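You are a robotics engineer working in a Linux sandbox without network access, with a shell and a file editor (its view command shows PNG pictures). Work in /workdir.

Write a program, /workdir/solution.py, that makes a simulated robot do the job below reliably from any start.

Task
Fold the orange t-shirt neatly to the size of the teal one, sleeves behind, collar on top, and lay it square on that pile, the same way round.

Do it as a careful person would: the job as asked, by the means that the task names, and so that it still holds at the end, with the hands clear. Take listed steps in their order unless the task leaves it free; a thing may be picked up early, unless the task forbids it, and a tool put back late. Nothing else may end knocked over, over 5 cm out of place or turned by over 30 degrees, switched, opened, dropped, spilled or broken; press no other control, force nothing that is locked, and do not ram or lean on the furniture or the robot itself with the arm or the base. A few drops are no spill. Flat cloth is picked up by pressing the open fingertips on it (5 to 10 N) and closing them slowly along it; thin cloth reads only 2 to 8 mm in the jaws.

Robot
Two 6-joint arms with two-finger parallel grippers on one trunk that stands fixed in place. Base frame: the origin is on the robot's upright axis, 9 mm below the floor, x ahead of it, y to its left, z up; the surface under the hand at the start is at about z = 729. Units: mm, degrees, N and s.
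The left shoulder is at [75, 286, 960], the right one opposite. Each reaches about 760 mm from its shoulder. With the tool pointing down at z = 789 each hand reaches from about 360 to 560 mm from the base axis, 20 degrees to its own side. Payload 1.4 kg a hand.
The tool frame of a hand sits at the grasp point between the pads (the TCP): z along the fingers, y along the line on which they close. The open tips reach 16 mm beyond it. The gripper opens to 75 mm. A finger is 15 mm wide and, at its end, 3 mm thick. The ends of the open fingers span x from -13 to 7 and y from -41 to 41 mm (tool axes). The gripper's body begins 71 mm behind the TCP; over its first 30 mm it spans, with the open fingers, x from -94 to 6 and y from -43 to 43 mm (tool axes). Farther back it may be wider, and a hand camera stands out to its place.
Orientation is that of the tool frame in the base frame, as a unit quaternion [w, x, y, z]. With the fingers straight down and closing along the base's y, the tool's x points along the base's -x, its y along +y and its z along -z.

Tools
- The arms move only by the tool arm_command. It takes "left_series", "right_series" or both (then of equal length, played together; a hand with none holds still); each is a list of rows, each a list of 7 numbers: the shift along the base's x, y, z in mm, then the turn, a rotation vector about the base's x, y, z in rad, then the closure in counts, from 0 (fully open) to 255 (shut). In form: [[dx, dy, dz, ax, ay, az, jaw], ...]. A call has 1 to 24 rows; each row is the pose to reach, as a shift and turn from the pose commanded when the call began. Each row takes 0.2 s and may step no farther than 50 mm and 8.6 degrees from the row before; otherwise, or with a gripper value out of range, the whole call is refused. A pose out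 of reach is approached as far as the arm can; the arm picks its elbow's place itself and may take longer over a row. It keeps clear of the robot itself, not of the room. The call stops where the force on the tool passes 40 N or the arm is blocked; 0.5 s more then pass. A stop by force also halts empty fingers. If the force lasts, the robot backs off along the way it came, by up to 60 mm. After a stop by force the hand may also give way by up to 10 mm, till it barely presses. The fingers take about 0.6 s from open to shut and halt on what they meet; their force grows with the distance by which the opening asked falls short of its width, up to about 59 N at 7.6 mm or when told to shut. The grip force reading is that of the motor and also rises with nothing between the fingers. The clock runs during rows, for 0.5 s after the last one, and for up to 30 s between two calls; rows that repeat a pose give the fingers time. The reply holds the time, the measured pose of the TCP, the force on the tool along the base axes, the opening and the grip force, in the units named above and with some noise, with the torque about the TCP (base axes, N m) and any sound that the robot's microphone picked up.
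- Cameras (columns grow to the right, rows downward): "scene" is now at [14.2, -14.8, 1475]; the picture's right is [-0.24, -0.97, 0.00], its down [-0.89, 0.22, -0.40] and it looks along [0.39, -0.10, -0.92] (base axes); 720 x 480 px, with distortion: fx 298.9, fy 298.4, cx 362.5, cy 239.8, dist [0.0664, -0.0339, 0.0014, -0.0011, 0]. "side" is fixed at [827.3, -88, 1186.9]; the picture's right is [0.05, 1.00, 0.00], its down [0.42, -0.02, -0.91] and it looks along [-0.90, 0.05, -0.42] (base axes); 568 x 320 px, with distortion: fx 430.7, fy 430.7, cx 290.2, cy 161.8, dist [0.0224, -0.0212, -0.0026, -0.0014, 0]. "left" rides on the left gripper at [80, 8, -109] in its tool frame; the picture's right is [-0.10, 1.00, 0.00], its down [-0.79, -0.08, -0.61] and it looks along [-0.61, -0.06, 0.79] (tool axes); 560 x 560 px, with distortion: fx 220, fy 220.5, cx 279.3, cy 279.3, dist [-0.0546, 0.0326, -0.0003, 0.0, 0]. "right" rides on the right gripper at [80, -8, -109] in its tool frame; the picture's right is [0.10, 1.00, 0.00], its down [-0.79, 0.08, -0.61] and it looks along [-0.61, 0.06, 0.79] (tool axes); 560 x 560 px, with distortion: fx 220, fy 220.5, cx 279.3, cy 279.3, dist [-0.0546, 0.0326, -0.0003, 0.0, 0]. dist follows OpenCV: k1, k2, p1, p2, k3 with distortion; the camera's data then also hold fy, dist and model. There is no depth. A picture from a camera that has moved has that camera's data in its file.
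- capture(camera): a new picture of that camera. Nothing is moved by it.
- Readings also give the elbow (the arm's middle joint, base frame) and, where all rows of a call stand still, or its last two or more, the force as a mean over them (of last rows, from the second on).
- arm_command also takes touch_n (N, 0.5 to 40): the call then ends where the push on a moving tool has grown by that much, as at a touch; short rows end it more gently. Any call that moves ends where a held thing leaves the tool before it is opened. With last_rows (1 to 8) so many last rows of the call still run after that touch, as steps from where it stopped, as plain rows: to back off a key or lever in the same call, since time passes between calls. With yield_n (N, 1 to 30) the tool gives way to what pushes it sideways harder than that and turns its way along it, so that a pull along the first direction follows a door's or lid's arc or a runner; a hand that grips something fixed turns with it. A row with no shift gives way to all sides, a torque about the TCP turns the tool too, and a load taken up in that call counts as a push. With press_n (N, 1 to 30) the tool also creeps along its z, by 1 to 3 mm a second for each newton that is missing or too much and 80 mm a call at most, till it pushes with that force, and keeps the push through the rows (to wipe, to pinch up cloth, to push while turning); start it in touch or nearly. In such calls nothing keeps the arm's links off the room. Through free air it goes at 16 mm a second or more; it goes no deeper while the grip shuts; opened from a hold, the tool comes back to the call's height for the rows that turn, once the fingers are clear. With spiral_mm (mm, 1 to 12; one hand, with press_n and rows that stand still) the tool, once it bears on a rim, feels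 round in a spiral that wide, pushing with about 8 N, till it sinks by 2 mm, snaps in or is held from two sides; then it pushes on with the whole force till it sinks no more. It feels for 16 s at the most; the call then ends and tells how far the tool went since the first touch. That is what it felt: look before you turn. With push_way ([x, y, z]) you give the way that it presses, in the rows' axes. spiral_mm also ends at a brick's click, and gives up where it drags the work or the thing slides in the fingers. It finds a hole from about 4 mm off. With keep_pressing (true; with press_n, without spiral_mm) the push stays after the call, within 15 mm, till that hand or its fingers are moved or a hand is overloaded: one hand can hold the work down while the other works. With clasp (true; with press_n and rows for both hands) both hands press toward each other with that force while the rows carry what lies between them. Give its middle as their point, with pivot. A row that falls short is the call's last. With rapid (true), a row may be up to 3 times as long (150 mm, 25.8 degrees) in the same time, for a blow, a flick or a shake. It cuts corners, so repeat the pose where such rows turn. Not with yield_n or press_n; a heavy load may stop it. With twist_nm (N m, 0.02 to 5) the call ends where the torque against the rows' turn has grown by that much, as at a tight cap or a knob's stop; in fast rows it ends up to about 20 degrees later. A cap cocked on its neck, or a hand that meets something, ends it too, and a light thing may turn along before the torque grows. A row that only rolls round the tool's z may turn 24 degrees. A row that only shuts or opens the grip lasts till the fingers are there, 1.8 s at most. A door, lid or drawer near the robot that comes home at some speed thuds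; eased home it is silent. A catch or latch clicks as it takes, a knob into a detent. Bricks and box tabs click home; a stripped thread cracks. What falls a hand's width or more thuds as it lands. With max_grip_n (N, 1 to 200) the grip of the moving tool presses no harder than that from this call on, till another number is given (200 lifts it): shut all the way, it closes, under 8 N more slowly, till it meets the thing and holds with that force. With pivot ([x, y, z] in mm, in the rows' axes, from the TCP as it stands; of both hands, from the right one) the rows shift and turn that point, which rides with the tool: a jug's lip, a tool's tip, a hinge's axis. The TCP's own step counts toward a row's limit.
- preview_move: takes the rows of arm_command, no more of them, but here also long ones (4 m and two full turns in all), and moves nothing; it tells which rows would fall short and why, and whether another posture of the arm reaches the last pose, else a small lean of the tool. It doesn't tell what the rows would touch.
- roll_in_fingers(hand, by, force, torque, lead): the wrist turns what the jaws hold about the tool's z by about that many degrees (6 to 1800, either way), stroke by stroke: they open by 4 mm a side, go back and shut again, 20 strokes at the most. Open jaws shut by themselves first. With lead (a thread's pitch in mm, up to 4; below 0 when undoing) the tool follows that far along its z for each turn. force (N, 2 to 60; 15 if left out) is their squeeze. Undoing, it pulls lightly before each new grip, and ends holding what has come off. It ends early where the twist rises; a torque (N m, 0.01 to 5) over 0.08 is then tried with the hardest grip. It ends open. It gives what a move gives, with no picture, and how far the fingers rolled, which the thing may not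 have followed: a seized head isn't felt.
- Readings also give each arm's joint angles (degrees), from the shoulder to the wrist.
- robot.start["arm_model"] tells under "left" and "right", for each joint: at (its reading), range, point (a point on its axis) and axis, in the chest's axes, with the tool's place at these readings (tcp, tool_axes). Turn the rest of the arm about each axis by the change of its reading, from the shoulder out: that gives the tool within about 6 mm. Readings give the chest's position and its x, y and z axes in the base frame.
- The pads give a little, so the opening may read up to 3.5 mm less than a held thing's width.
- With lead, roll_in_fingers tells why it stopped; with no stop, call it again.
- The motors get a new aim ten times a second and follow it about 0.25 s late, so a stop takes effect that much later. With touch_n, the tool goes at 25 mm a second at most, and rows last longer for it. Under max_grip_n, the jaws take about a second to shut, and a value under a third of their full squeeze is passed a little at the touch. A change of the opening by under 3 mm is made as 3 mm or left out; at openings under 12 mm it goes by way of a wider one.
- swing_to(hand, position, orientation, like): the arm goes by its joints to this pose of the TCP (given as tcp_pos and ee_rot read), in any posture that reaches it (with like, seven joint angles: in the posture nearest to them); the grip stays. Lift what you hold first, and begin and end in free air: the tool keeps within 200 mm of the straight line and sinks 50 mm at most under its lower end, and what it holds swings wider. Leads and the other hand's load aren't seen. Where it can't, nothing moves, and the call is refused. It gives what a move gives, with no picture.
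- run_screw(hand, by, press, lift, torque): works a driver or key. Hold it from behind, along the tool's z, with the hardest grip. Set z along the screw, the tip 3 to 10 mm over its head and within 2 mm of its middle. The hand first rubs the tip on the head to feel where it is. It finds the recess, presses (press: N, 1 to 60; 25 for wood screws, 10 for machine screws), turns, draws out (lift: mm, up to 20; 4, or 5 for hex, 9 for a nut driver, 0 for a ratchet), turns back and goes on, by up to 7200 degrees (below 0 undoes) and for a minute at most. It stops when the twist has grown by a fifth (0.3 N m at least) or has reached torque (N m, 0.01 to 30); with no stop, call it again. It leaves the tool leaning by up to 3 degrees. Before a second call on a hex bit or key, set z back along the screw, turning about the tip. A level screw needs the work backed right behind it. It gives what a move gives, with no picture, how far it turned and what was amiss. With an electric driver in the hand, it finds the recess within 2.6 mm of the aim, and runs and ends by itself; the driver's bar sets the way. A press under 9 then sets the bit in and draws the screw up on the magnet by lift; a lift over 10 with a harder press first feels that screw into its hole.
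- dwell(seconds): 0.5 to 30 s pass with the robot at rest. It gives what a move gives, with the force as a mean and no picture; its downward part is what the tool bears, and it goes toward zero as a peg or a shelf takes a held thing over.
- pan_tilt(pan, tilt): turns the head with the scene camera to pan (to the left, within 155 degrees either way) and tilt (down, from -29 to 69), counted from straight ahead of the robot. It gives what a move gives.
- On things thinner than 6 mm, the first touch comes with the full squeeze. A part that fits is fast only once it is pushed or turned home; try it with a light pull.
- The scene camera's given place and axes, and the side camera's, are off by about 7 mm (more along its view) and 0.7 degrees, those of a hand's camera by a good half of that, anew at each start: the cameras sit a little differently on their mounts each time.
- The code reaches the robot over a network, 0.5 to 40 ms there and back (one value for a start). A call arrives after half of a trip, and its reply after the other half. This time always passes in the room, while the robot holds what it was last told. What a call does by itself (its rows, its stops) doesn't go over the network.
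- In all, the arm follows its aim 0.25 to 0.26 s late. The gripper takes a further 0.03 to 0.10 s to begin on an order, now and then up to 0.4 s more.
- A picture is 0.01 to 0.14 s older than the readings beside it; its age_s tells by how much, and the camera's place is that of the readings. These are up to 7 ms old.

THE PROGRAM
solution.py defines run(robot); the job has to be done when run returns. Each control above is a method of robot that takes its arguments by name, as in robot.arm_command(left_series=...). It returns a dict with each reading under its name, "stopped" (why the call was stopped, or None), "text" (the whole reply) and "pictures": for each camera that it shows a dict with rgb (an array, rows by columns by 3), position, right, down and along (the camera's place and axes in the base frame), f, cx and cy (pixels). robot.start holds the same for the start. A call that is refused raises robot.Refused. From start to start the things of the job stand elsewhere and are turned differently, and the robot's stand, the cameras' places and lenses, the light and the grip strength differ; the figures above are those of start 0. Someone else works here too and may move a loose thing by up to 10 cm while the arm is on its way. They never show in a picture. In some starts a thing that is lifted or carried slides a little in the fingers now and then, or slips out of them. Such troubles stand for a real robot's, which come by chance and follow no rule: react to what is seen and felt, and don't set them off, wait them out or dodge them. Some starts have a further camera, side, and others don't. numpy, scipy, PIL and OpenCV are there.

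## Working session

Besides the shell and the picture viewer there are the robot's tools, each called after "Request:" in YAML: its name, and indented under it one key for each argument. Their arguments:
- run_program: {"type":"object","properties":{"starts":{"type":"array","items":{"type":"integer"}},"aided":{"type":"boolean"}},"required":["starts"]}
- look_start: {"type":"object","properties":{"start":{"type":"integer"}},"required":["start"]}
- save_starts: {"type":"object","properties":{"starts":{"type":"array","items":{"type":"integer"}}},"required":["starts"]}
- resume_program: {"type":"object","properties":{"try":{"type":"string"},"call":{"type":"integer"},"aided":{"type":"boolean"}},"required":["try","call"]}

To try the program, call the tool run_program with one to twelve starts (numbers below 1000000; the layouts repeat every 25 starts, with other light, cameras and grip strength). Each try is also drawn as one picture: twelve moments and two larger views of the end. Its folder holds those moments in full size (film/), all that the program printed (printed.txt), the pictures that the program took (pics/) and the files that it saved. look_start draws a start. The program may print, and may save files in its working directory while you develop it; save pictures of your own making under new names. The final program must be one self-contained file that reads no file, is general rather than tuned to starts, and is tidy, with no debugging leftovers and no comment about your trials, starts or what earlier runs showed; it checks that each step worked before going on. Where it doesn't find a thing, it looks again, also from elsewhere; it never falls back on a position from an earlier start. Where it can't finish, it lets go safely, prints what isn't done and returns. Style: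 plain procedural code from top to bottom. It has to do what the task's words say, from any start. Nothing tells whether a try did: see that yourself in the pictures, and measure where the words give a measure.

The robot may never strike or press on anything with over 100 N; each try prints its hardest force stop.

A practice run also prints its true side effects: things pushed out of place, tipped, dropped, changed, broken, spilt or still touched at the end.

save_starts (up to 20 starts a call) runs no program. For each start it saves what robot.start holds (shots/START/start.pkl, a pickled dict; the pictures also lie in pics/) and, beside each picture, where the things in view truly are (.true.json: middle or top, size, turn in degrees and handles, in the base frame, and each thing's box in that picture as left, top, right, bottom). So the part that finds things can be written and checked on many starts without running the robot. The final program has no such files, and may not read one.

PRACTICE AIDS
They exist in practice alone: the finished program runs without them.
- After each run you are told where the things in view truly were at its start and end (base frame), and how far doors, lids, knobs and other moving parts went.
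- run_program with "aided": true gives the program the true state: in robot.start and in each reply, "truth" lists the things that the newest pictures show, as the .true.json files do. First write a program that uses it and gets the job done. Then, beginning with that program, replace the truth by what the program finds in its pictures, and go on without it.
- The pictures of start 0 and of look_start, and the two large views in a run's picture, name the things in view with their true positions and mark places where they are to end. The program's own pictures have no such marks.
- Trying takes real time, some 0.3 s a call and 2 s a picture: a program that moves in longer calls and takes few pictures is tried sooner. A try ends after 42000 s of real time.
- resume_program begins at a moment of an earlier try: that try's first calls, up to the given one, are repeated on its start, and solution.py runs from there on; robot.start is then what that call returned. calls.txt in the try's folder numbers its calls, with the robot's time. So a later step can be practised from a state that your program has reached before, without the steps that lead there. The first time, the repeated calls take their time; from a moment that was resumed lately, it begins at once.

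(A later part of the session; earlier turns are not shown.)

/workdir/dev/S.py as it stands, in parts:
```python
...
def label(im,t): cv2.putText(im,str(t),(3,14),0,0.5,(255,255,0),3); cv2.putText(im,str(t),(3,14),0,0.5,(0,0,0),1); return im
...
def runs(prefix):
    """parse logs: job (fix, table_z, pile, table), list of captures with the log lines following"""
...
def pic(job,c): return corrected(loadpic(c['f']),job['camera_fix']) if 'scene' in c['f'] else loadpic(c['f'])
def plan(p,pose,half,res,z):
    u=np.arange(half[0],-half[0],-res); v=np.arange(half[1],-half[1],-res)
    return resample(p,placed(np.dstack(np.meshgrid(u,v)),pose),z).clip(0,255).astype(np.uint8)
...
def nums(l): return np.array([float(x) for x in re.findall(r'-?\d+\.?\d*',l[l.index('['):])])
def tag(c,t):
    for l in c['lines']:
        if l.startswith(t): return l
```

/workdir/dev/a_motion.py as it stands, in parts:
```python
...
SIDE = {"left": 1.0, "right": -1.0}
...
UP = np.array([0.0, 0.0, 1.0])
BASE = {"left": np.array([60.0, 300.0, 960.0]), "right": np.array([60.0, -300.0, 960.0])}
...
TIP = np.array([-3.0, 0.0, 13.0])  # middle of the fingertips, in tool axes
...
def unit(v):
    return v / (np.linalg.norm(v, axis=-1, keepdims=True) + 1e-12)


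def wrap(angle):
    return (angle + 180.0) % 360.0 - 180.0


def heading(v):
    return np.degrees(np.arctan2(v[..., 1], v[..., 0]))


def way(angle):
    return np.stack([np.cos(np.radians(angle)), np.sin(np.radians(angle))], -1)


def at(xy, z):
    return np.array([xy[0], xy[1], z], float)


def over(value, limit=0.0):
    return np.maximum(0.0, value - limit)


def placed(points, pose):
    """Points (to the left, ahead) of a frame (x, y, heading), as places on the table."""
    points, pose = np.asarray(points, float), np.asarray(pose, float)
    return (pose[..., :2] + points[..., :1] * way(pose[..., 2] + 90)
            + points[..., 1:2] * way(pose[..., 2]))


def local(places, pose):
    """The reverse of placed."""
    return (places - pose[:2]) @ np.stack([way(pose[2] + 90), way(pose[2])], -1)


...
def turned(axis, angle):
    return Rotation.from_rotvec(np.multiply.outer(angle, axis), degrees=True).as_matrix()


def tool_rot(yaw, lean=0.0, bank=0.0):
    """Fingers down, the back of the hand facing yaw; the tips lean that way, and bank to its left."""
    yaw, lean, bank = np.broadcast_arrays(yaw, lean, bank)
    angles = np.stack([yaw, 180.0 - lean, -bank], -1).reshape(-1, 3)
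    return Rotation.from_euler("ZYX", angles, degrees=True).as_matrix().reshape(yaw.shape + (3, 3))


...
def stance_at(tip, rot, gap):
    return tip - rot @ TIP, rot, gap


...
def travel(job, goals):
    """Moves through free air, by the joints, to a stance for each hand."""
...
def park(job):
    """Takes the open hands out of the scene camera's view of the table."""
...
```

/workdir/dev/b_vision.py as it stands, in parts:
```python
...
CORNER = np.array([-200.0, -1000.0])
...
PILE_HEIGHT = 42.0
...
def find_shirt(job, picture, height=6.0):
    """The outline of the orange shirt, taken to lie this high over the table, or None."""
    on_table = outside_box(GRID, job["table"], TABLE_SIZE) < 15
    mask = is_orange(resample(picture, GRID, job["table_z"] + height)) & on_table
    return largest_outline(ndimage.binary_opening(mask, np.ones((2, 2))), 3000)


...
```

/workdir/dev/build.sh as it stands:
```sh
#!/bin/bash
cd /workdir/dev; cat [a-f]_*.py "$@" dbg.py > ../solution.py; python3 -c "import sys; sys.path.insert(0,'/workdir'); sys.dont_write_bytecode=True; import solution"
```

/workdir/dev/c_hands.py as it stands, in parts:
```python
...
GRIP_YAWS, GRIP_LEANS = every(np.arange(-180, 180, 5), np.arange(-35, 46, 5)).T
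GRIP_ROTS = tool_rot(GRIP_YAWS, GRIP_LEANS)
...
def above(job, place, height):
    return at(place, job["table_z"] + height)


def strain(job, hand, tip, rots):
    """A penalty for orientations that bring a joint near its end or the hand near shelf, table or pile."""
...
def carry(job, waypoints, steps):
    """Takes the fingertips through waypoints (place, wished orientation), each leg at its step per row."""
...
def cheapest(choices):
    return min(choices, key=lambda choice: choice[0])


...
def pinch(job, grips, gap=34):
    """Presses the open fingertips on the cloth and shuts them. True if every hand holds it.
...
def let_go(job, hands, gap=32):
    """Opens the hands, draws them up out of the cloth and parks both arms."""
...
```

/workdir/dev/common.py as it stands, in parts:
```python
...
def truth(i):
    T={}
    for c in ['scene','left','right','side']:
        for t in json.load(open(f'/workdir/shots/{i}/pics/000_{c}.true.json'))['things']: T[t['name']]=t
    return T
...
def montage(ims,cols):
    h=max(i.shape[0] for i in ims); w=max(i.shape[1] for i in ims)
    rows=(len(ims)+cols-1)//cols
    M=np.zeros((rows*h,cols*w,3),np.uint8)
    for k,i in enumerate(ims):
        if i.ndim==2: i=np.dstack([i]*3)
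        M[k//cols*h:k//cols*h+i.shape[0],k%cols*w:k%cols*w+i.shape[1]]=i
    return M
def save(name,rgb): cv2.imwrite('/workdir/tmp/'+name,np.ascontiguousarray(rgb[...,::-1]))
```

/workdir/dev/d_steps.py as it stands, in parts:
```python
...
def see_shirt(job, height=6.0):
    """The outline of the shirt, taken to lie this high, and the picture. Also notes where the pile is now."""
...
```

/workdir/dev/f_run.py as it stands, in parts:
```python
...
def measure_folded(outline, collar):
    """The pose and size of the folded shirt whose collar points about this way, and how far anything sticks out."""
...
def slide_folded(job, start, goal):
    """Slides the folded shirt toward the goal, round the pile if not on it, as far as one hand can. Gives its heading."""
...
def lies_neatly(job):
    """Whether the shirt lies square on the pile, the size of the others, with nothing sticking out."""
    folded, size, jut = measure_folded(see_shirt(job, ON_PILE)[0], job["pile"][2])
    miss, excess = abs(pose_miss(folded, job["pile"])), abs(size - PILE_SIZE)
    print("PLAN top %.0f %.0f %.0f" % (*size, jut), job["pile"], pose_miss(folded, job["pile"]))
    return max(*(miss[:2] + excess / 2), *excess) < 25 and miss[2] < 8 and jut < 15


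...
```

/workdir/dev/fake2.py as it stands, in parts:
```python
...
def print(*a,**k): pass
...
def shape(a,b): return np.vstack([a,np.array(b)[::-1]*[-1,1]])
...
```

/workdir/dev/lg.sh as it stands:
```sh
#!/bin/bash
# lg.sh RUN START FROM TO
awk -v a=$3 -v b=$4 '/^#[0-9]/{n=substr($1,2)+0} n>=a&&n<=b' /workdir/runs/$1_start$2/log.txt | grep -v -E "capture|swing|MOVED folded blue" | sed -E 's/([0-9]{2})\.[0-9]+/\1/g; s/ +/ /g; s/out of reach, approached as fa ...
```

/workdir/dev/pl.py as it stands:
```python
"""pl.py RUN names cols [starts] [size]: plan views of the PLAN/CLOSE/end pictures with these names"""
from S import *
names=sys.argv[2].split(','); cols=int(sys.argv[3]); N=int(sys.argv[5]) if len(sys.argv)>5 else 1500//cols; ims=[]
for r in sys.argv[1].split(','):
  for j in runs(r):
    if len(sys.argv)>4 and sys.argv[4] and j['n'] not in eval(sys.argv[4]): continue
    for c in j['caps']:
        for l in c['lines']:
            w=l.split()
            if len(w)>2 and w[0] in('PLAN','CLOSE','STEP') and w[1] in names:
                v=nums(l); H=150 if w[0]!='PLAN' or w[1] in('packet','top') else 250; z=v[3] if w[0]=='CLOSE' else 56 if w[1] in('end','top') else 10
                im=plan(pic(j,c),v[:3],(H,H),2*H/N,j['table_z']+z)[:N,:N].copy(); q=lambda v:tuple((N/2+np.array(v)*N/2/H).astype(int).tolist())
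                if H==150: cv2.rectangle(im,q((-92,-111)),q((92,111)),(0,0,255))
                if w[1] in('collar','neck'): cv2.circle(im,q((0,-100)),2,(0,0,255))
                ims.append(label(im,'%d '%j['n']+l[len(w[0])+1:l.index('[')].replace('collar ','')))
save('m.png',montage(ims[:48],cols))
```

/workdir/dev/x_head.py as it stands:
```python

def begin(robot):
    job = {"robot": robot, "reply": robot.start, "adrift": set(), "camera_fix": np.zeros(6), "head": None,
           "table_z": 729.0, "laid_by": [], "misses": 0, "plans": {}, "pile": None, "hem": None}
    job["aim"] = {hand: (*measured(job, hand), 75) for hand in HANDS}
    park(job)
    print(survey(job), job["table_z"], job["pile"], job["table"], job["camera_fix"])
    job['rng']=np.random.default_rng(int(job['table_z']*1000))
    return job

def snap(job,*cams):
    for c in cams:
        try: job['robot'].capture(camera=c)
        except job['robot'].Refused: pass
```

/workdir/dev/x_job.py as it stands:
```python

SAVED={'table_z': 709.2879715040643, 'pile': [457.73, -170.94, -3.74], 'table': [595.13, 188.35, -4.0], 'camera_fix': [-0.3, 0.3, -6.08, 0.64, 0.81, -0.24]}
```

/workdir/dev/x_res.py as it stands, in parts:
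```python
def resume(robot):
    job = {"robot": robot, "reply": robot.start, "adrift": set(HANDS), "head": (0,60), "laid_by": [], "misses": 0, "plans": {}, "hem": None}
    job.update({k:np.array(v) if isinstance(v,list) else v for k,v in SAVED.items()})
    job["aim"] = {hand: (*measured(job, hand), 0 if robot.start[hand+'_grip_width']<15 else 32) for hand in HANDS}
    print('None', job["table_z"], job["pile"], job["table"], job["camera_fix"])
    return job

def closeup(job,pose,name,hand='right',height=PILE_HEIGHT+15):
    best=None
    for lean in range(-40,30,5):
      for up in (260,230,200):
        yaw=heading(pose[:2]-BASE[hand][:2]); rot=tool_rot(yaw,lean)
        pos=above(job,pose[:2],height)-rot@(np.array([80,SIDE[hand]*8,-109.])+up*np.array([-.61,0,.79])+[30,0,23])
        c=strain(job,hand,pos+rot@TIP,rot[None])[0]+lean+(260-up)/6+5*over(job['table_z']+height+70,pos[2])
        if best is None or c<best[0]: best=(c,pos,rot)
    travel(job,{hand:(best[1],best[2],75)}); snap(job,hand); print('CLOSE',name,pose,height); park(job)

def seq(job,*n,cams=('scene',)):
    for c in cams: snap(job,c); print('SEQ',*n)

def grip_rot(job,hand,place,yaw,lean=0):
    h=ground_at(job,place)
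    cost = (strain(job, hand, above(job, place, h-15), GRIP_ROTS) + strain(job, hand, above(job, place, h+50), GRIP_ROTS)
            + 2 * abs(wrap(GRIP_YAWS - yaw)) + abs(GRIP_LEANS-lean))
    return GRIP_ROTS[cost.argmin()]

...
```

Request:
run_program:
  starts: [101,102,105,109,112,113,114,116,117,119,122,124]
  aided: true

```text
start 101: the program ran to its end; ended at 221 s after 126 calls; force stops 0; side effects: guest tee is still touched; picture: runs/045_start101/film.png
truly, at the start (base frame, mm): orange t-shirt middle [417.0, 59.0, 753.0], its own corners (two of the hem, then the upper outer ends) [[392.0, 85.0, 724.0], [403.0, 39.0, 724.0], [379.0, -24.0, 724.0], [488.0, 123.0, 724.0]], the middle of its top edge [470.0, 20.0, 724.0], 21% lying open; folded teal t-shirt middle [266.0, -283.0, 754.0], turned -121.0 degrees; folded blue t-shirt middle [271.0, -276.0, 732.0], turned -123.0 degrees
truly, at the end (base frame, mm): orange t-shirt middle [257.0, -283.0, 778.0], its own corners (two of the hem, then the upper outer ends) [[371.0, -304.0, 780.0], [315.0, -402.0, 768.0], [249.0, -258.0, 769.0], [226.0, -280.0, 784.0]], the middle of its top edge [327.0, -350.0, 781.0], 27% lying open; folded teal t-shirt middle [266.0, -283.0, 754.0], turned -121.0 degrees; folded blue t-shirt middle [271.0, -276.0, 732.0], turned -123.0 degrees
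closeup
    travel(job,{hand:(best[1],best[2],75)}); snap(job,hand); print('CLOSE',name,pose,height); park(job)
                                             ^^^^
NameError: name 'snap' is not defined

start 102: the program ran to its end; ended at 304 s after 153 calls; force stops 0; side effects: none; picture: runs/045_start102/film.png
truly, at the start (base frame, mm): orange t-shirt middle [523.0, 119.0, 759.0], its own corners (two of the hem, then the upper outer ends) [[490.0, 136.0, 730.0], [515.0, 96.0, 730.0], [512.0, 28.0, 730.0], [569.0, 202.0, 730.0]], the middle of its top edge [585.0, 99.0, 730.0], 21% lying open; folded teal t-shirt middle [357.0, -204.0, 760.0], turned -132.0 degrees; folded blue t-shirt middle [355.0, -203.0, 739.0], turned -135.0 degrees
truly, at the end (base frame, mm): orange t-shirt middle [593.0, 84.0, 736.0], its own corners (two of the hem, then the upper outer ends) [[545.0, -143.0, 730.0], [510.0, 16.0, 739.0], [725.0, 238.0, 730.0], [395.0, 89.0, 731.0]], the middle of its top edge [588.0, 263.0, 733.0], 64% lying open; folded teal t-shirt middle [357.0, -204.0, 760.0], turned -132.0 degrees; folded blue t-shirt middle [355.0, -203.0, 739.0], turned -135.0 degrees

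start 105: the program ran to its end; ended at 330 s after 168 calls; force stops 0; side effects: none; picture: runs/045_start105/film.png
truly, at the start (base frame, mm): orange t-shirt middle [486.0, 25.0, 749.0], its own corners (two of the hem, then the upper outer ends) [[449.0, 22.0, 721.0], [492.0, 2.0, 721.0], [528.0, -56.0, 720.0], [478.0, 120.0, 720.0]], the middle of its top edge [548.0, 43.0, 721.0], 21% lying open; folded teal t-shirt middle [432.0, -363.0, 750.0], turned -82.0 degrees; folded blue t-shirt middle [432.0, -357.0, 729.0], turned -84.0 degrees
truly, at the end (base frame, mm): orange t-shirt middle [538.0, -43.0, 728.0], its own corners (two of the hem, then the upper outer ends) [[657.0, 179.0, 734.0], [406.0, 160.0, 721.0], [417.0, -183.0, 720.0], [532.0, -139.0, 735.0]], the middle of its top edge [616.0, -189.0, 721.0], 67% lying open; folded teal t-shirt middle [432.0, -363.0, 750.0], turned -82.0 degrees; folded blue t-shirt middle [432.0, -357.0, 729.0], turned -84.0 degrees

start 109: the program ran to its end; ended at 316 s after 167 calls; force stops 0; side effects: none; picture: runs/045_start109/film.png
truly, at the start (base frame, mm): orange t-shirt middle [504.0, 80.0, 745.0], its own corners (two of the hem, then the upper outer ends) [[478.0, 106.0, 717.0], [489.0, 60.0, 717.0], [466.0, -3.0, 716.0], [573.0, 145.0, 716.0]], the middle of its top edge [557.0, 42.0, 717.0], 21% lying open; folded teal t-shirt middle [261.0, -183.0, 747.0], turned -136.0 degrees; folded blue t-shirt middle [262.0, -180.0, 725.0], turned -138.0 degrees
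truly, at the end (base frame, mm): orange t-shirt middle [258.0, -187.0, 771.0], its own corners (two of the hem, then the upper outer ends) [[305.0, -244.0, 767.0], [295.0, -299.0, 768.0], [206.0, -174.0, 776.0], [237.0, -218.0, 778.0]], the middle of its top edge [303.0, -277.0, 780.0], 24% lying open; folded teal t-shirt middle [260.0, -185.0, 747.0], turned -134.0 degrees; folded blue t-shirt middle [261.0, -182.0, 725.0], turned -137.0 degrees
closeup
    travel(job,{hand:(best[1],best[2],75)}); snap(job,hand); print('CLOSE',name,pose,height); park(job)
                                             ^^^^
NameError: name 'snap' is not defined

start 112: the program ran to its end; ended at 349 s after 176 calls; force stops 0; side effects: none; picture: runs/045_start112/film.png
truly, at the start (base frame, mm): orange t-shirt middle [508.0, -172.0, 759.0], its own corners (two of the hem, then the upper outer ends) [[473.0, -161.0, 730.0], [504.0, -196.0, 730.0], [513.0, -263.0, 730.0], [539.0, -82.0, 730.0]], the middle of its top edge [572.0, -181.0, 730.0], 20% lying open; folded teal t-shirt middle [348.0, -462.0, 760.0], turned -157.0 degrees; folded blue t-shirt middle [352.0, -457.0, 739.0], turned -160.0 degrees
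truly, at the end (base frame, mm): orange t-shirt middle [555.0, -128.0, 736.0], its own corners (two of the hem, then the upper outer ends) [[655.0, 14.0, 736.0], [741.0, -211.0, 746.0], [514.0, -258.0, 730.0], [445.0, 41.0, 690.0]], the middle of its top edge [374.0, -192.0, 734.0], 74% lying open; folded teal t-shirt middle [348.0, -462.0, 760.0], turned -157.0 degrees; folded blue t-shirt middle [352.0, -457.0, 739.0], turned -160.0 degrees

start 113: the program ran to its end; ended at 243 s after 132 calls; force stops 0; side effects: guest tee is still touched; picture: runs/045_start113/film.png
truly, at the start (base frame, mm): orange t-shirt middle [502.0, 3.0, 757.0], its own corners (two of the hem, then the upper outer ends) [[478.0, 32.0, 729.0], [486.0, -15.0, 729.0], [458.0, -77.0, 728.0], [576.0, 63.0, 728.0]], the middle of its top edge [552.0, -39.0, 728.0], 21% lying open; folded teal t-shirt middle [207.0, -337.0, 758.0], turned -104.0 degrees; folded blue t-shirt middle [203.0, -335.0, 737.0], turned -106.0 degrees
truly, at the end (base frame, mm): orange t-shirt middle [230.0, -339.0, 784.0], its own corners (two of the hem, then the upper outer ends) [[333.0, -386.0, 770.0], [297.0, -407.0, 782.0], [198.0, -321.0, 774.0], [213.0, -318.0, 782.0]], the middle of its top edge [292.0, -412.0, 792.0], 24% lying open; folded teal t-shirt middle [206.0, -338.0, 758.0], turned -104.0 degrees; folded blue t-shirt middle [202.0, -337.0, 737.0], turned -107.0 degrees
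closeup
    travel(job,{hand:(best[1],best[2],75)}); snap(job,hand); print('CLOSE',name,pose,height); park(job)
                                             ^^^^
NameError: name 'snap' is not defined

start 114: the program ran to its end; ended at 258 s after 130 calls; force stops 0; side effects: none; picture: runs/045_start114/film.png
truly, at the start (base frame, mm): orange t-shirt middle [299.0, -94.0, 757.0], its own corners (two of the hem, then the upper outer ends) [[263.0, -103.0, 728.0], [309.0, -116.0, 728.0], [353.0, -168.0, 728.0], [276.0, -1.0, 728.0]], the middle of its top edge [358.0, -67.0, 728.0], 21% lying open; folded teal t-shirt middle [442.0, -596.0, 758.0], turned -65.0 degrees; folded blue t-shirt middle [439.0, -596.0, 737.0], turned -68.0 degrees
truly, at the end (base frame, mm): orange t-shirt middle [430.0, -601.0, 781.0], its own corners (two of the hem, then the upper outer ends) [[498.0, -534.0, 777.0], [543.0, -582.0, 777.0], [417.0, -582.0, 783.0], [416.0, -625.0, 783.0]], the middle of its top edge [532.0, -562.0, 788.0], 26% lying open; folded teal t-shirt middle [441.0, -634.0, 758.0], turned -63.0 degrees; folded blue t-shirt middle [438.0, -617.0, 737.0], turned -69.0 degrees
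closeup
    travel(job,{hand:(best[1],best[2],75)}); snap(job,hand); print('CLOSE',name,pose,height); park(job)
                                             ^^^^
NameError: name 'snap' is not defined

start 116: the program ran to its end; ended at 235 s after 128 calls; force stops 0; side effects: none; picture: runs/045_start116/film.png
truly, at the start (base frame, mm): orange t-shirt middle [381.0, 139.0, 750.0], its own corners (two of the hem, then the upper outer ends) [[349.0, 122.0, 721.0], [396.0, 119.0, 721.0], [451.0, 79.0, 721.0], [338.0, 224.0, 721.0]], the middle of its top edge [433.0, 179.0, 721.0], 21% lying open
truly, at the end (base frame, mm): orange t-shirt middle [689.0, -34.0, 774.0], its own corners (two of the hem, then the upper outer ends) [[809.0, 18.0, 763.0], [781.0, -29.0, 775.0], [681.0, 0.0, 783.0], [647.0, -23.0, 766.0]], the middle of its top edge [788.0, -24.0, 782.0], 26% lying open; folded teal t-shirt middle [688.0, -49.0, 751.0], turned -67.0 degrees; folded blue t-shirt middle [684.0, -47.0, 730.0], turned -70.0 degrees
closeup
    travel(job,{hand:(best[1],best[2],75)}); snap(job,hand); print('CLOSE',name,pose,height); park(job)
                                             ^^^^
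NameError: name 'snap' is not defined

start 117: the program ran to its end; ended at 357 s after 184 calls; force stops 0; side effects: none; picture: runs/045_start117/film.png
truly, at the start (base frame, mm): orange t-shirt middle [589.0, 38.0, 754.0], its own corners (two of the hem, then the upper outer ends) [[559.0, 58.0, 725.0], [580.0, 16.0, 725.0], [571.0, -51.0, 725.0], [643.0, 117.0, 725.0]], the middle of its top edge [649.0, 13.0, 725.0], 21% lying open; folded teal t-shirt middle [313.0, -201.0, 755.0], turned -160.0 degrees; folded blue t-shirt middle [318.0, -193.0, 733.0], turned -163.0 degrees
truly, at the end (base frame, mm): orange t-shirt middle [559.0, 31.0, 730.0], its own corners (two of the hem, then the upper outer ends) [[673.0, -161.0, 735.0], [737.0, 112.0, 730.0], [543.0, 215.0, 724.0], [389.0, -82.0, 743.0]], the middle of its top edge [385.0, 81.0, 725.0], 77% lying open; folded teal t-shirt middle [313.0, -201.0, 755.0], turned -160.0 degrees; folded blue t-shirt middle [318.0, -193.0, 733.0], turned -163.0 degrees

start 119: the program ran to its end; ended at 308 s after 149 calls; force stops 0; side effects: none; picture: runs/045_start119/film.png
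truly, at the start (base frame, mm): orange t-shirt middle [436.0, 367.0, 746.0], its own corners (two of the hem, then the upper outer ends) [[419.0, 335.0, 718.0], [460.0, 359.0, 718.0], [527.0, 356.0, 717.0], [354.0, 415.0, 717.0]], the middle of its top edge [458.0, 429.0, 718.0], 21% lying open
truly, at the end (base frame, mm): orange t-shirt middle [438.0, 253.0, 722.0], its own corners (two of the hem, then the upper outer ends) [[209.0, 182.0, 697.0], [298.0, 453.0, 719.0], [580.0, 369.0, 717.0], [470.0, 82.0, 717.0]], the middle of its top edge [609.0, 191.0, 751.0], 86% lying open

start 122: the program ran to its end; ended at 228 s after 125 calls; force stops 0; side effects: none; picture: runs/045_start122/film.png
truly, at the start (base frame, mm): orange t-shirt middle [414.0, -101.0, 752.0], its own corners (two of the hem, then the upper outer ends) [[377.0, -99.0, 723.0], [416.0, -125.0, 723.0], [442.0, -188.0, 723.0], [420.0, -6.0, 723.0]], the middle of its top edge [478.0, -93.0, 723.0], 21% lying open; folded teal t-shirt middle [489.0, -416.0, 753.0], turned -63.0 degrees; folded blue t-shirt middle [486.0, -417.0, 732.0], turned -65.0 degrees
truly, at the end (base frame, mm): orange t-shirt middle [488.0, -431.0, 777.0], its own corners (two of the hem, then the upper outer ends) [[585.0, -373.0, 757.0], [597.0, -413.0, 773.0], [495.0, -441.0, 769.0], [436.0, -435.0, 774.0]], the middle of its top edge [589.0, -394.0, 776.0], 27% lying open; folded teal t-shirt middle [487.0, -436.0, 753.0], turned -67.0 degrees; folded blue t-shirt middle [486.0, -418.0, 732.0], turned -66.0 degrees
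closeup
    travel(job,{hand:(best[1],best[2],75)}); snap(job,hand); print('CLOSE',name,pose,height); park(job)
                                             ^^^^
NameError: name 'snap' is not defined

start 124: the program ran to its end; ended at 256 s after 143 calls; force stops 0; side effects: none; picture: runs/045_start124/film.png
truly, at the start (base frame, mm): orange t-shirt middle [428.0, -93.0, 741.0], its own corners (two of the hem, then the upper outer ends) [[402.0, -67.0, 712.0], [413.0, -113.0, 712.0], [390.0, -176.0, 712.0], [497.0, -28.0, 712.0]], the middle of its top edge [480.0, -131.0, 712.0], 21% lying open; folded teal t-shirt middle [262.0, -382.0, 742.0], turned -126.0 degrees; folded blue t-shirt middle [266.0, -377.0, 721.0], turned -129.0 degrees
truly, at the end (base frame, mm): orange t-shirt middle [263.0, -384.0, 768.0], its own corners (two of the hem, then the upper outer ends) [[345.0, -414.0, 760.0], [286.0, -508.0, 765.0], [205.0, -386.0, 769.0], [224.0, -392.0, 775.0]], the middle of its top edge [308.0, -468.0, 796.0], 22% lying open; folded teal t-shirt middle [262.0, -382.0, 742.0], turned -126.0 degrees; folded blue t-shirt middle [266.0, -378.0, 721.0], turned -129.0 degrees
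closeup
    travel(job,{hand:(best[1],best[2],75)}); snap(job,hand); print('CLOSE',name,pose,height); park(job)
                                             ^^^^
NameError: name 'snap' is not defined
```

```bash
cd /workdir/dev && python3 sum.py 045 | sed 's/NameError.*//' && python3 row.py 045 "" 190 2
```

```text
101 t221.2 sp 408 HEM 292 (27 w91 m0.83) S1@66 S2@83 H4@94 sl sl T@115 
102 t304.4 sp 409 sp 433 !reach68 sp 420 HEM 294 (20 w102 m0.81) change_hands HEM 256 (42 w77 m0.65) (48 w78 m0.54) (56 w78 m0.55) (47 w76 m0.59) draw_nearer sp 460 Not done: the t-shirt is not folded.
105 t329.9 sp 414 sp 440 sp 472 HEM 277 (40 w101 m0.84) S1@91 S2@108 H4@119 sl sl BAD:pile sp 218 sp 371 Not done: the t-shirt is not folded.
109 t315.6 sp 402 HEM 284 (38 w104 m0.74) change_hands HEM 270 (37 w92 m0.79) S1@83 miss miss S2@116 H4@127 sl miss sl T@156 
112 t348.8 sp 222 sp 360 sp 471 sp 513 sp 451 sp 439 sp 466 sp 362 !reach148 sp 271 (132 w14 m0.22) !reach163 (230 w-80 m0.30) Not done: the t-shirt is not folded.
113 t243.0 sp 403 HEM 318 (20 w94 m0.73) S1@64 S2@81 H4@92 sl miss sl T@121 
114 t258.1 sp 404 HEM 289 (30 w99 m0.84) S1@66 S2@83 H4@94 sl sl sl T@119 PM124:877 
116 t234.8 sp 440 HEM 296 (16 w105 m0.72) S1@67 S2@84 H4@95 sl sl T@116 !reach120 PM121:1018 
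117 t356.5 sp 282 (154 w-1 m0.13) (103 w115 m0.33) (157 w-1 m0.17) sp 367 sp 484 draw_nearer miss sp 379 sp 512 sp 306 (127 w94 m0.19) (124 w88 m0.16) HEM 274 (37 w91 m0.31) (40 w95 m0.20) (52 w101 m0.29) (30 w89 m0.44) Not done: the t-shirt is not folded.
119 t308.5 draw_nearer draw_nearer sp 390 sp 462 HEM 293 (121 w85 m0.13) (47 w102 m0.20) (117 w67 m0.10) sp 378 PM122:1033 HEM 285 (148 w26 m0.42) (132 w31 m0.27) Not done: the t-shirt is not folded.
122 t227.8 sp 410 HEM 288 (24 w101 m0.85) S1@66 S2@83 H4@94 sl sl T@114 PM119:898 
124 t256.2 sp 414 HEM 299 (19 w101 m0.72) S1@67 S2@84 H4@95 sl miss miss sl T@132 
```

View /workdir/tmp/m.png

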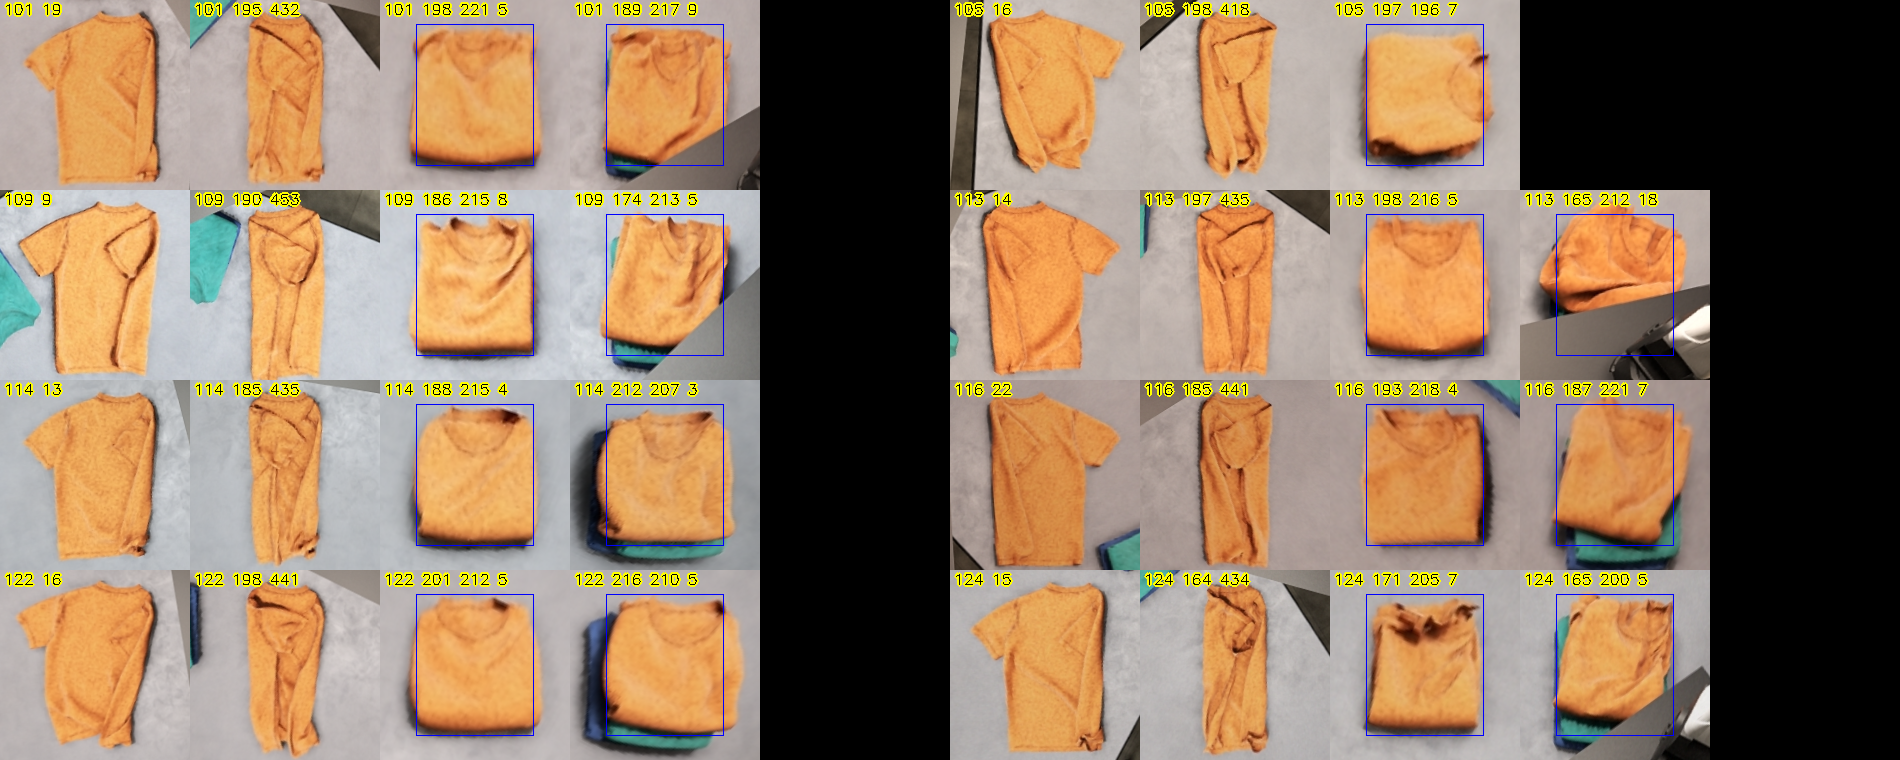

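```bash
cd /workdir/dev && ls ../runs/045_start122/film | tr '\n' ' '; ls ../runs/045_start1*/pics/000_side.png | cut -d/ -f3 | tr '\n' ' '; ./lg.sh 045 122 112 121; ./lg.sh 045 114 118 126; python3 - <<'E'
from S import *
ims=[]
for n in (114,122):
    for f in sorted(glob.glob(f'/workdir/runs/045_start{n}/film/*'))[-2:]:
        im=cv2.imread(f)[...,::-1]; print(im.shape); ims.append(cv2.resize(im,None,fx=640/im.shape[1],fy=640/im.shape[1],interpolation=cv2.INTER_AREA))
save('m.png',montage(ims,2))
E
```

```text
00_0s.png 01_16s.png 02_23s.png 03_30s.png 04_38s.png 05_62s.png 06_89s.png 07_107s.png 08_132s.png 09_168s.png 10_208s.png 11_228s.png 045_start101 045_start102 045_start105 045_start109 045_start112 045_start113 045_start114 045_start116 045_start117 045_start119 045_start122 045_start124 #112 t200 n11 | r [534 -37 875] F[-10 -5 -2] w74
#113 t206 n24 | r [ 506 -152 863] F[-1 -1 0] w74
#114 t208 n9 | l [187 541 996] F[1 3 1] w19 | r [ 186 -546 996] F[ 0 0 -1] w74
PLAN packet 204 212 6 [ 532 -129 31] [6.35 6.53 2.61] ('right', 1, -58, 1.0)
>> draw_onto_pile
#116 t211 n9 | r [ 524 -233 868] F[-2 0 1] w55
#117 t212 n3 | r [ 532 -233 768] F[-8 -1 1] w55
#118 t213 n5 | r [ 528 -234 742] F[7 1 8] w55
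#119 t215 n1 | r [ 526 -224 743] F[2 2 9] w5.3
<< pinch r [ 526. -231.] yaw15 lean-0 True
PILE MOVED folded teal t-shirt [489, -416, 753] [487, -436, 753] -63 -67
#120 t221 n24 | r [ 480 -520 795] F[0 1 2] w5.3
#121 t222 n1 | r [ 480 -523 792] F[-1 0 1] w49
#118 t236 n22 | r [ 470 -332 861] F[-6 1 -1] w74
#119 t238 n7 | l [188 541 996] F[2 2 1] w19 | r [ 189 -542 996] F[ 2 -2 3] w74
PLAN packet 196 211 5 [ 491 -315 30] [ 8.16 -0.99 4.43] ('right', 1, -58, 1.0)
>> draw_onto_pile
#121 t241 n6 | r [ 474 -418 873] F[-4 2 0] w55
#122 t242 n3 | r [ 479 -419 766] F[ 0 -1 3] w55
#123 t243 n5 | r [ 478 -419 746] F[ 0 -1 13] w55
#124 t245 n1 | r [ 484 -413 747] F[ 0 1 10] w5.2
<< pinch r [ 482. -414.] yaw15 lean20 True
PILE MOVED folded teal t-shirt [442, -596, 758] [441, -634, 758] -65 -63
#125 t251 n24 | r [ 426 -693 798] F[-2 6 2] w5.1
#126 t252 n1 | r [ 427 -690 799] F[1 0 0] w50
(400, 640, 3)
(400, 640, 3)
(400, 640, 3)
(400, 640, 3)
```

View /workdir/tmp/m.png

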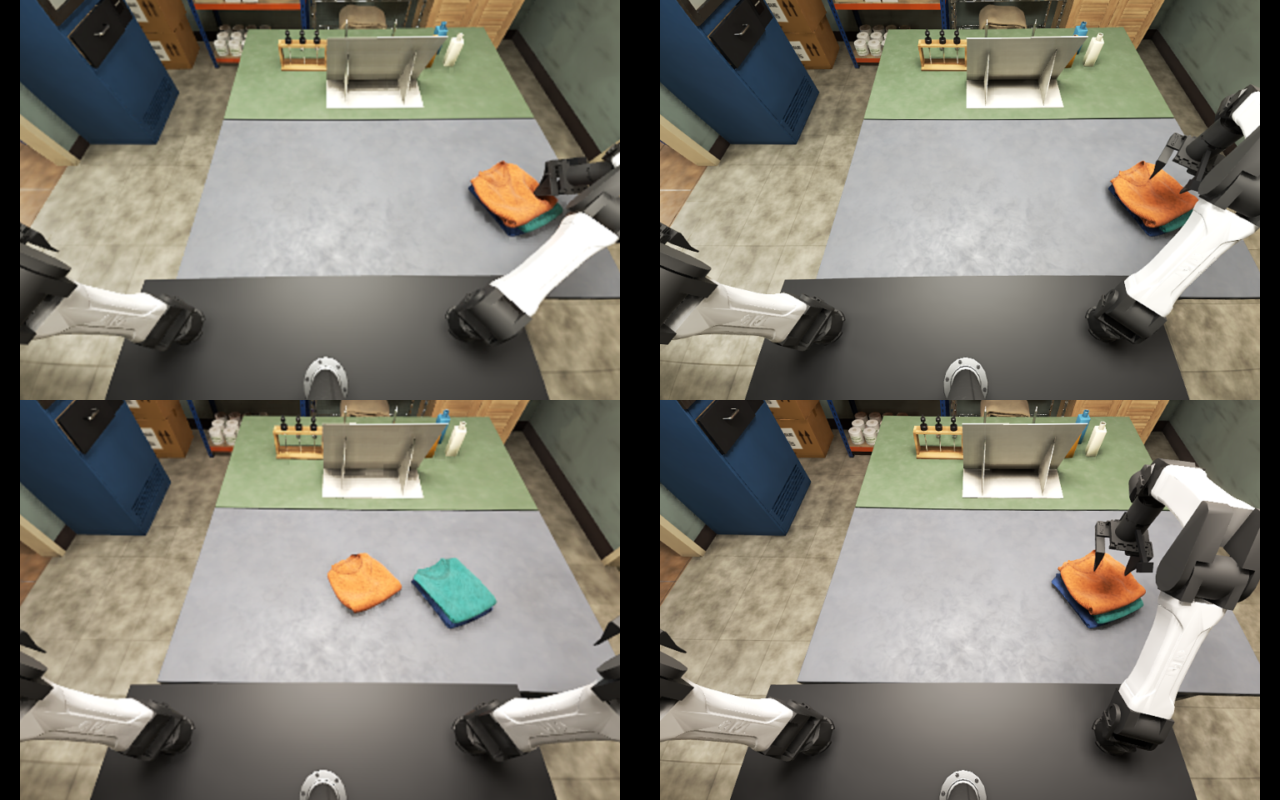

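```bash
cd /workdir/dev && sed -i "s/v=\[int(x) for x in re.findall(r'-?\\\\d+',l)\]/v=[float(x) for x in re.findall(r'-?\\\\d+\\\\.?\\\\d*',l)]/" sum.py && cat > steps.py <<'E'
"""steps.py RUN starts res slice cols: plan views before each pick-up, with the pinches, span"""
from S import *
pre=sys.argv[1]; only=eval(sys.argv[2]) if len(sys.argv)>2 and sys.argv[2] else None; res=float(sys.argv[3]) if len(sys.argv)>3 else 4.5
sl=eval('np.s_[%s]'%sys.argv[4]) if len(sys.argv)>4 else np.s_[1:]
rows=[]
for j in runs(pre):
    if only and j['n'] not in only: continue
    r=[]
    for k,c in list(enumerate(j['steps']))[sl]:
        p=pic(j,c); o=find_shirt(j,p); m=(o.min(0)+o.max(0))/2 if o is not None else np.array([450,0.])
        act='H' if tag(c,'<< hem_grips True') else 'c' if tag(c,'<< corner_grips True') else 'd'; sp=(tag(c,'<< lift_taut') or ' -').split()[-1]
        im=plan(p,np.r_[m,0],(300,300),res,j['table_z']+6); q=lambda P:tuple(((300-(np.array(P[:2])-m)[::-1])/res).astype(int).tolist())
        for P in re.findall(r'[lr] (\[.*?\])',tag(c,'<< pinch') or ''): cv2.circle(im,q(nums(P)),4,(0,0,255))
        if c['truth']: cv2.circle(im,q(c['truth'][1]),2,(0,120,0),-1)
        r.append(label(im,'%d.%d %s%s'%(j['n'],k,act,sp)))
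    rows.append(r)
n=max(map(len,rows)); cols=int(sys.argv[5]) if len(sys.argv)>5 else n
save('m.png',montage([i for r in rows for i in r+[np.zeros((1,1,3),np.uint8)]*((-len(r))%min(cols,n))],cols))
E
python3 steps.py 045 "[102,105,112,117,119]" 3.2 0:9
```

```text
(no output)
```

View /workdir/tmp/m.png

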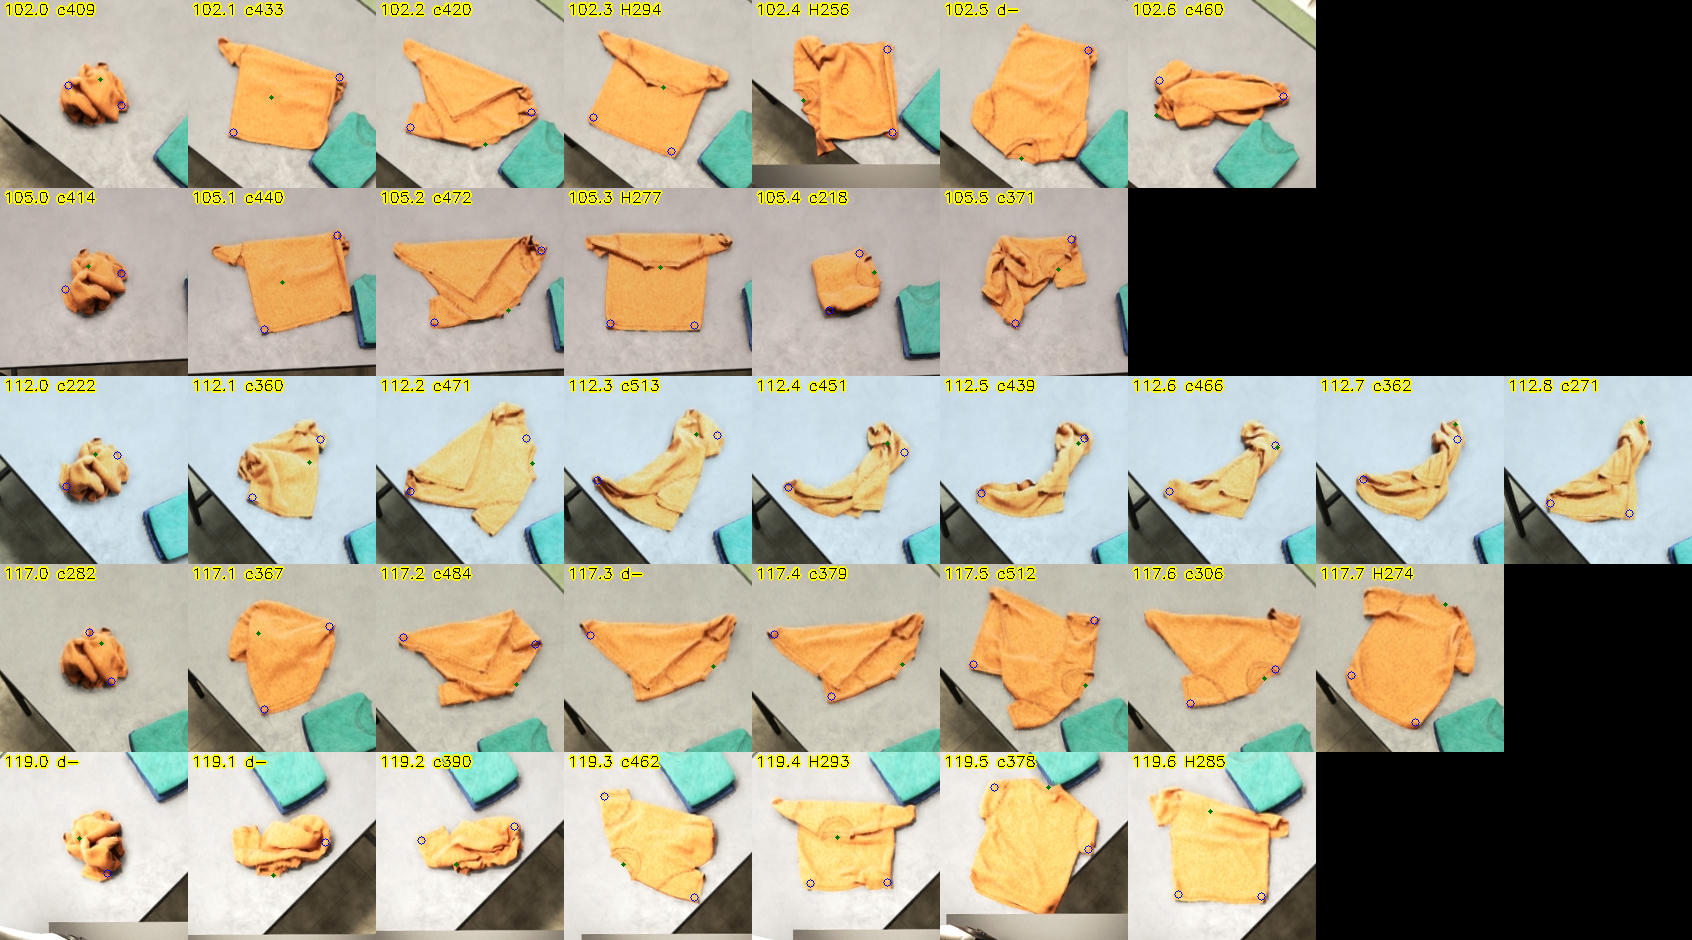

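```bash
cd /workdir/dev
python3 pl.py 045 collar 8 "[102,117,119]" 190; grep -h "PLAN collar" ../runs/045_start11[79]/log.txt | sed -E 's/([0-9]{2})\.[0-9]+/\1/g; s/ +/ /g' | tail -9
```

```text
PLAN collar 37 w91 m0.31 [412 -33 18] [ 24 -50] [560. -20. 5.] 1
PLAN collar 40 w95 m0.20 [644. 38 168] [ 3.61 -108] [440. 80. 170.] 1
PLAN collar 52 w101 m0.29 [404 -23 21 ] [ 37 -58] [560. -20. 5.] 1
PLAN collar 30 w89 m0.44 [646 45 167] [ -5.71 -108] [440. 80. 170.] 1
PLAN collar 121 w85 m0.13 [355 99 -0.2 ] [ 37 -99] [560. 80. 10.] -1
PLAN collar 47 w102 m0.20 [ 558 180 -178] [-18 -38] [ 420. 160. -180.] 1
PLAN collar 117 w67 m0.10 [363 73 -1.58] [ 7.48 -97] [560. 80. 10.] -1
PLAN collar 148 w26 m0.42 [342 89 -11] [ 9.72 -119] [560. 80. 10.] -1
PLAN collar 132 w31 m0.27 [336 106 -11] [ 28 -122] [560. 80. 10.] -1
```

View /workdir/tmp/m.png

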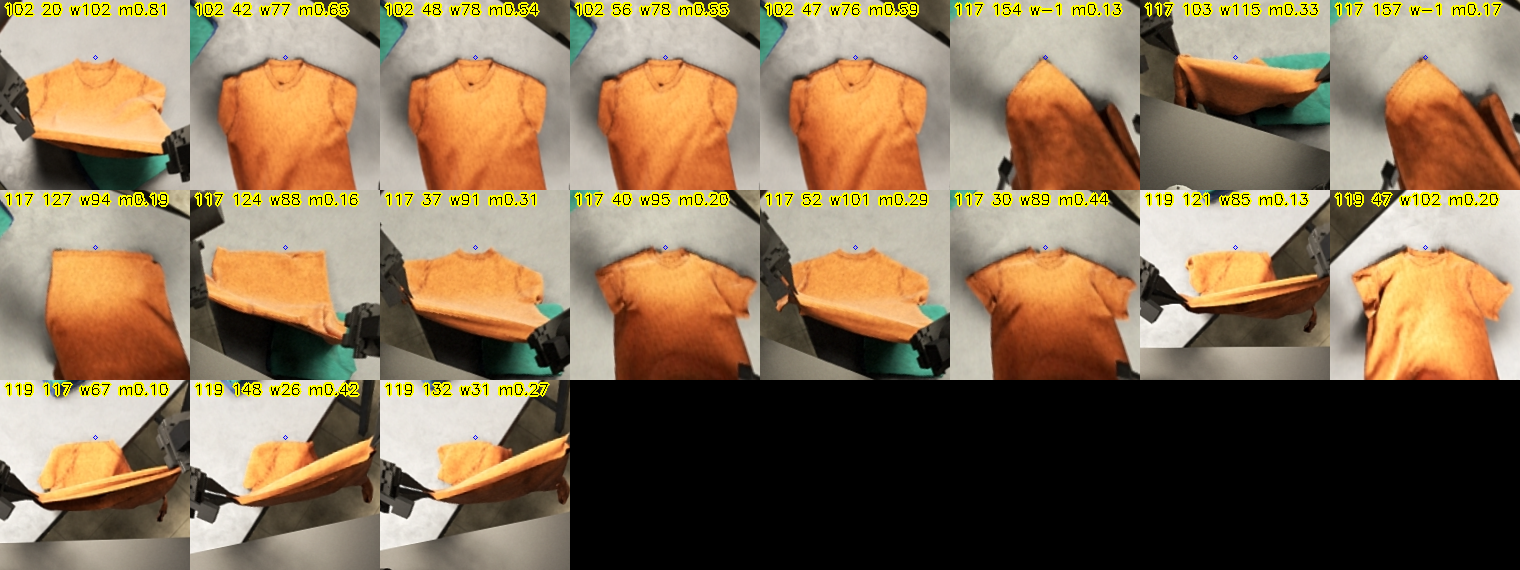

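```bash
cd /workdir/dev && python3 - <<'E'
s=open('x_head.py').read(); k=s.index('def snap'); open('x_head.py','w').write(s[:k])
r=open('x_res.py').read()
a=r.index('def closeup'); b=r.index('def seq')
r=r[:a]+s[k:]+'''
def closeup(job,pose,name,hand='right',height=PILE_HEIGHT+15):
    target=above(job,pose[:2],height); best=[]
    for up,off in itertools.product((290,250,220),(0,40,80)):
        eye=target+up*UP+at(off*unit(np.array([430,BASE[hand][1]])-pose[:2]),0)
        pos=eye-GRIP_ROTS@np.array([80,SIDE[hand]*8,-109.])
        c=strain(job,hand,pos+GRIP_ROTS@TIP,GRIP_ROTS)+abs(GRIP_LEANS+5)+abs(250-up)/6+off/3+.1*abs(wrap(GRIP_YAWS-heading(pose[:2]-BASE[hand][:2])))+5*over(GRIP_LEANS,-5)
        best.append((c.min(),pos[c.argmin()],GRIP_ROTS[c.argmin()]))
    best=cheapest(best)
    travel(job,{hand:(best[1],best[2],75)}); snap(job,hand); print('CLOSE',name,pose,height); park(job)
    print('TRUTH',{k:{a:b for a,b in t.items() if a not in('name','box')} for k,t in job['robot'].truth.items() if 'shirt' in k})

'''+r[b:r.index('def grip_rot')]
open('x_res.py','w').write(r)
E
cat mkres.py; python3 mkres.py 045_start122; cat x_job.py
cat > x_t.py <<'E'

def run(robot):
    job=resume(robot); job['adrift']=set(); pile=job['pile']
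    folded,size,jut=measure_folded(see_shirt(job,12)[0],pile[2]); pile=job['pile']
    print("PLAN packet %.0f %.0f %.0f" % (*size, jut), folded)
    if T.get('stage'):
        slide_folded(job,folded,np.r_[placed(T['stage'][:2],pile),pile[2]+T['stage'][2]])
        folded,size,jut=measure_folded(see_shirt(job,12)[0],pile[2])
    g=np.array(T['grip'](size/2)); place=placed(g,folded); hand='right'
    if T.get('eye'): travel(job,{'left':stance_at(above(job,(300,-130),70),tool_rot(-45,-10),75)})
    rot=turned(at(way(folded[2]+T['axis']-90),0),T['bank'])@tool_rot(folded[2]+T['axis']-90,T.get('lean',0))
    pinch(job,{hand:(place,rot)},T['gap'])
    rot=turned(UP,pile[2]-folded[2])@rot; s=local(place,pile); g=g+T.get('past',0)
    for part in T['route']:
        way_=[(above(job,placed(s+(g-s)*k,pile),h),turned(at(way(pile[2]+T['axis']-90),0),-t)@rot) for k,h,t in part]
        carry(job,{hand:way_},[T['step']]*len(part))
        if T.get('eye'): seq(job,*part[-1],cams=('left',))
    let_go(job,[hand],T['open'])
    lies_neatly(job)
E
cat > x_v.py <<'E'

T=dict(eye=1,grip=lambda h:(18-h[0],-58),axis=75,bank=10,gap=56,step=20,open=50,route=[[(.02,50,0),(.1,100,0)],[(.25,112,0)],[(.4,125,0)],[(.65,115,0)],[(.85,88,0)],[(1,62,0),(1,52,0)]])
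E
./build.sh x_job.py x_res.py x_t.py x_v.py
```

```text
"""mkres.py 018_start3 : writes x_job.py with that run's survey"""
from S import *
j=[j for j in runs(sys.argv[1]) if j['dir'].endswith(sys.argv[1])][0]
open('x_job.py','w').write('\nSAVED=%r\n'%{k:np.array(j[k]).tolist() for k in('table_z','pile','table','camera_fix')})

SAVED={'table_z': 721.2021353294514, 'pile': [493.49, -416.99, 28.35], 'table': [513.4, -193.31, -1.0], 'camera_fix': [4.5, 1.04, 1.65, -0.23, -0.43, -0.13]}
```

Request:
resume_program:
  try: "045_start122"
  call: 114
  aided: true

```text
start 122: the program ran to its end; ended at 238 s after 26 calls; force stops 0; side effects: none; picture: runs/046_start122/film.png
truly, at the start (base frame, mm): orange t-shirt middle [414.0, -101.0, 752.0], its own corners (two of the hem, then the upper outer ends) [[377.0, -99.0, 723.0], [416.0, -125.0, 723.0], [442.0, -188.0, 723.0], [420.0, -6.0, 723.0]], the middle of its top edge [478.0, -93.0, 723.0], 21% lying open; folded teal t-shirt middle [489.0, -416.0, 753.0], turned -63.0 degrees; folded blue t-shirt middle [486.0, -417.0, 732.0], turned -65.0 degrees
truly, at the end (base frame, mm): orange t-shirt middle [486.0, -423.0, 777.0], its own corners (two of the hem, then the upper outer ends) [[585.0, -357.0, 764.0], [593.0, -397.0, 774.0], [494.0, -430.0, 770.0], [436.0, -428.0, 775.0]], the middle of its top edge [586.0, -383.0, 776.0], 27% lying open; folded teal t-shirt middle [489.0, -416.0, 753.0], turned -63.0 degrees; folded blue t-shirt middle [486.0, -417.0, 732.0], turned -65.0 degrees
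```

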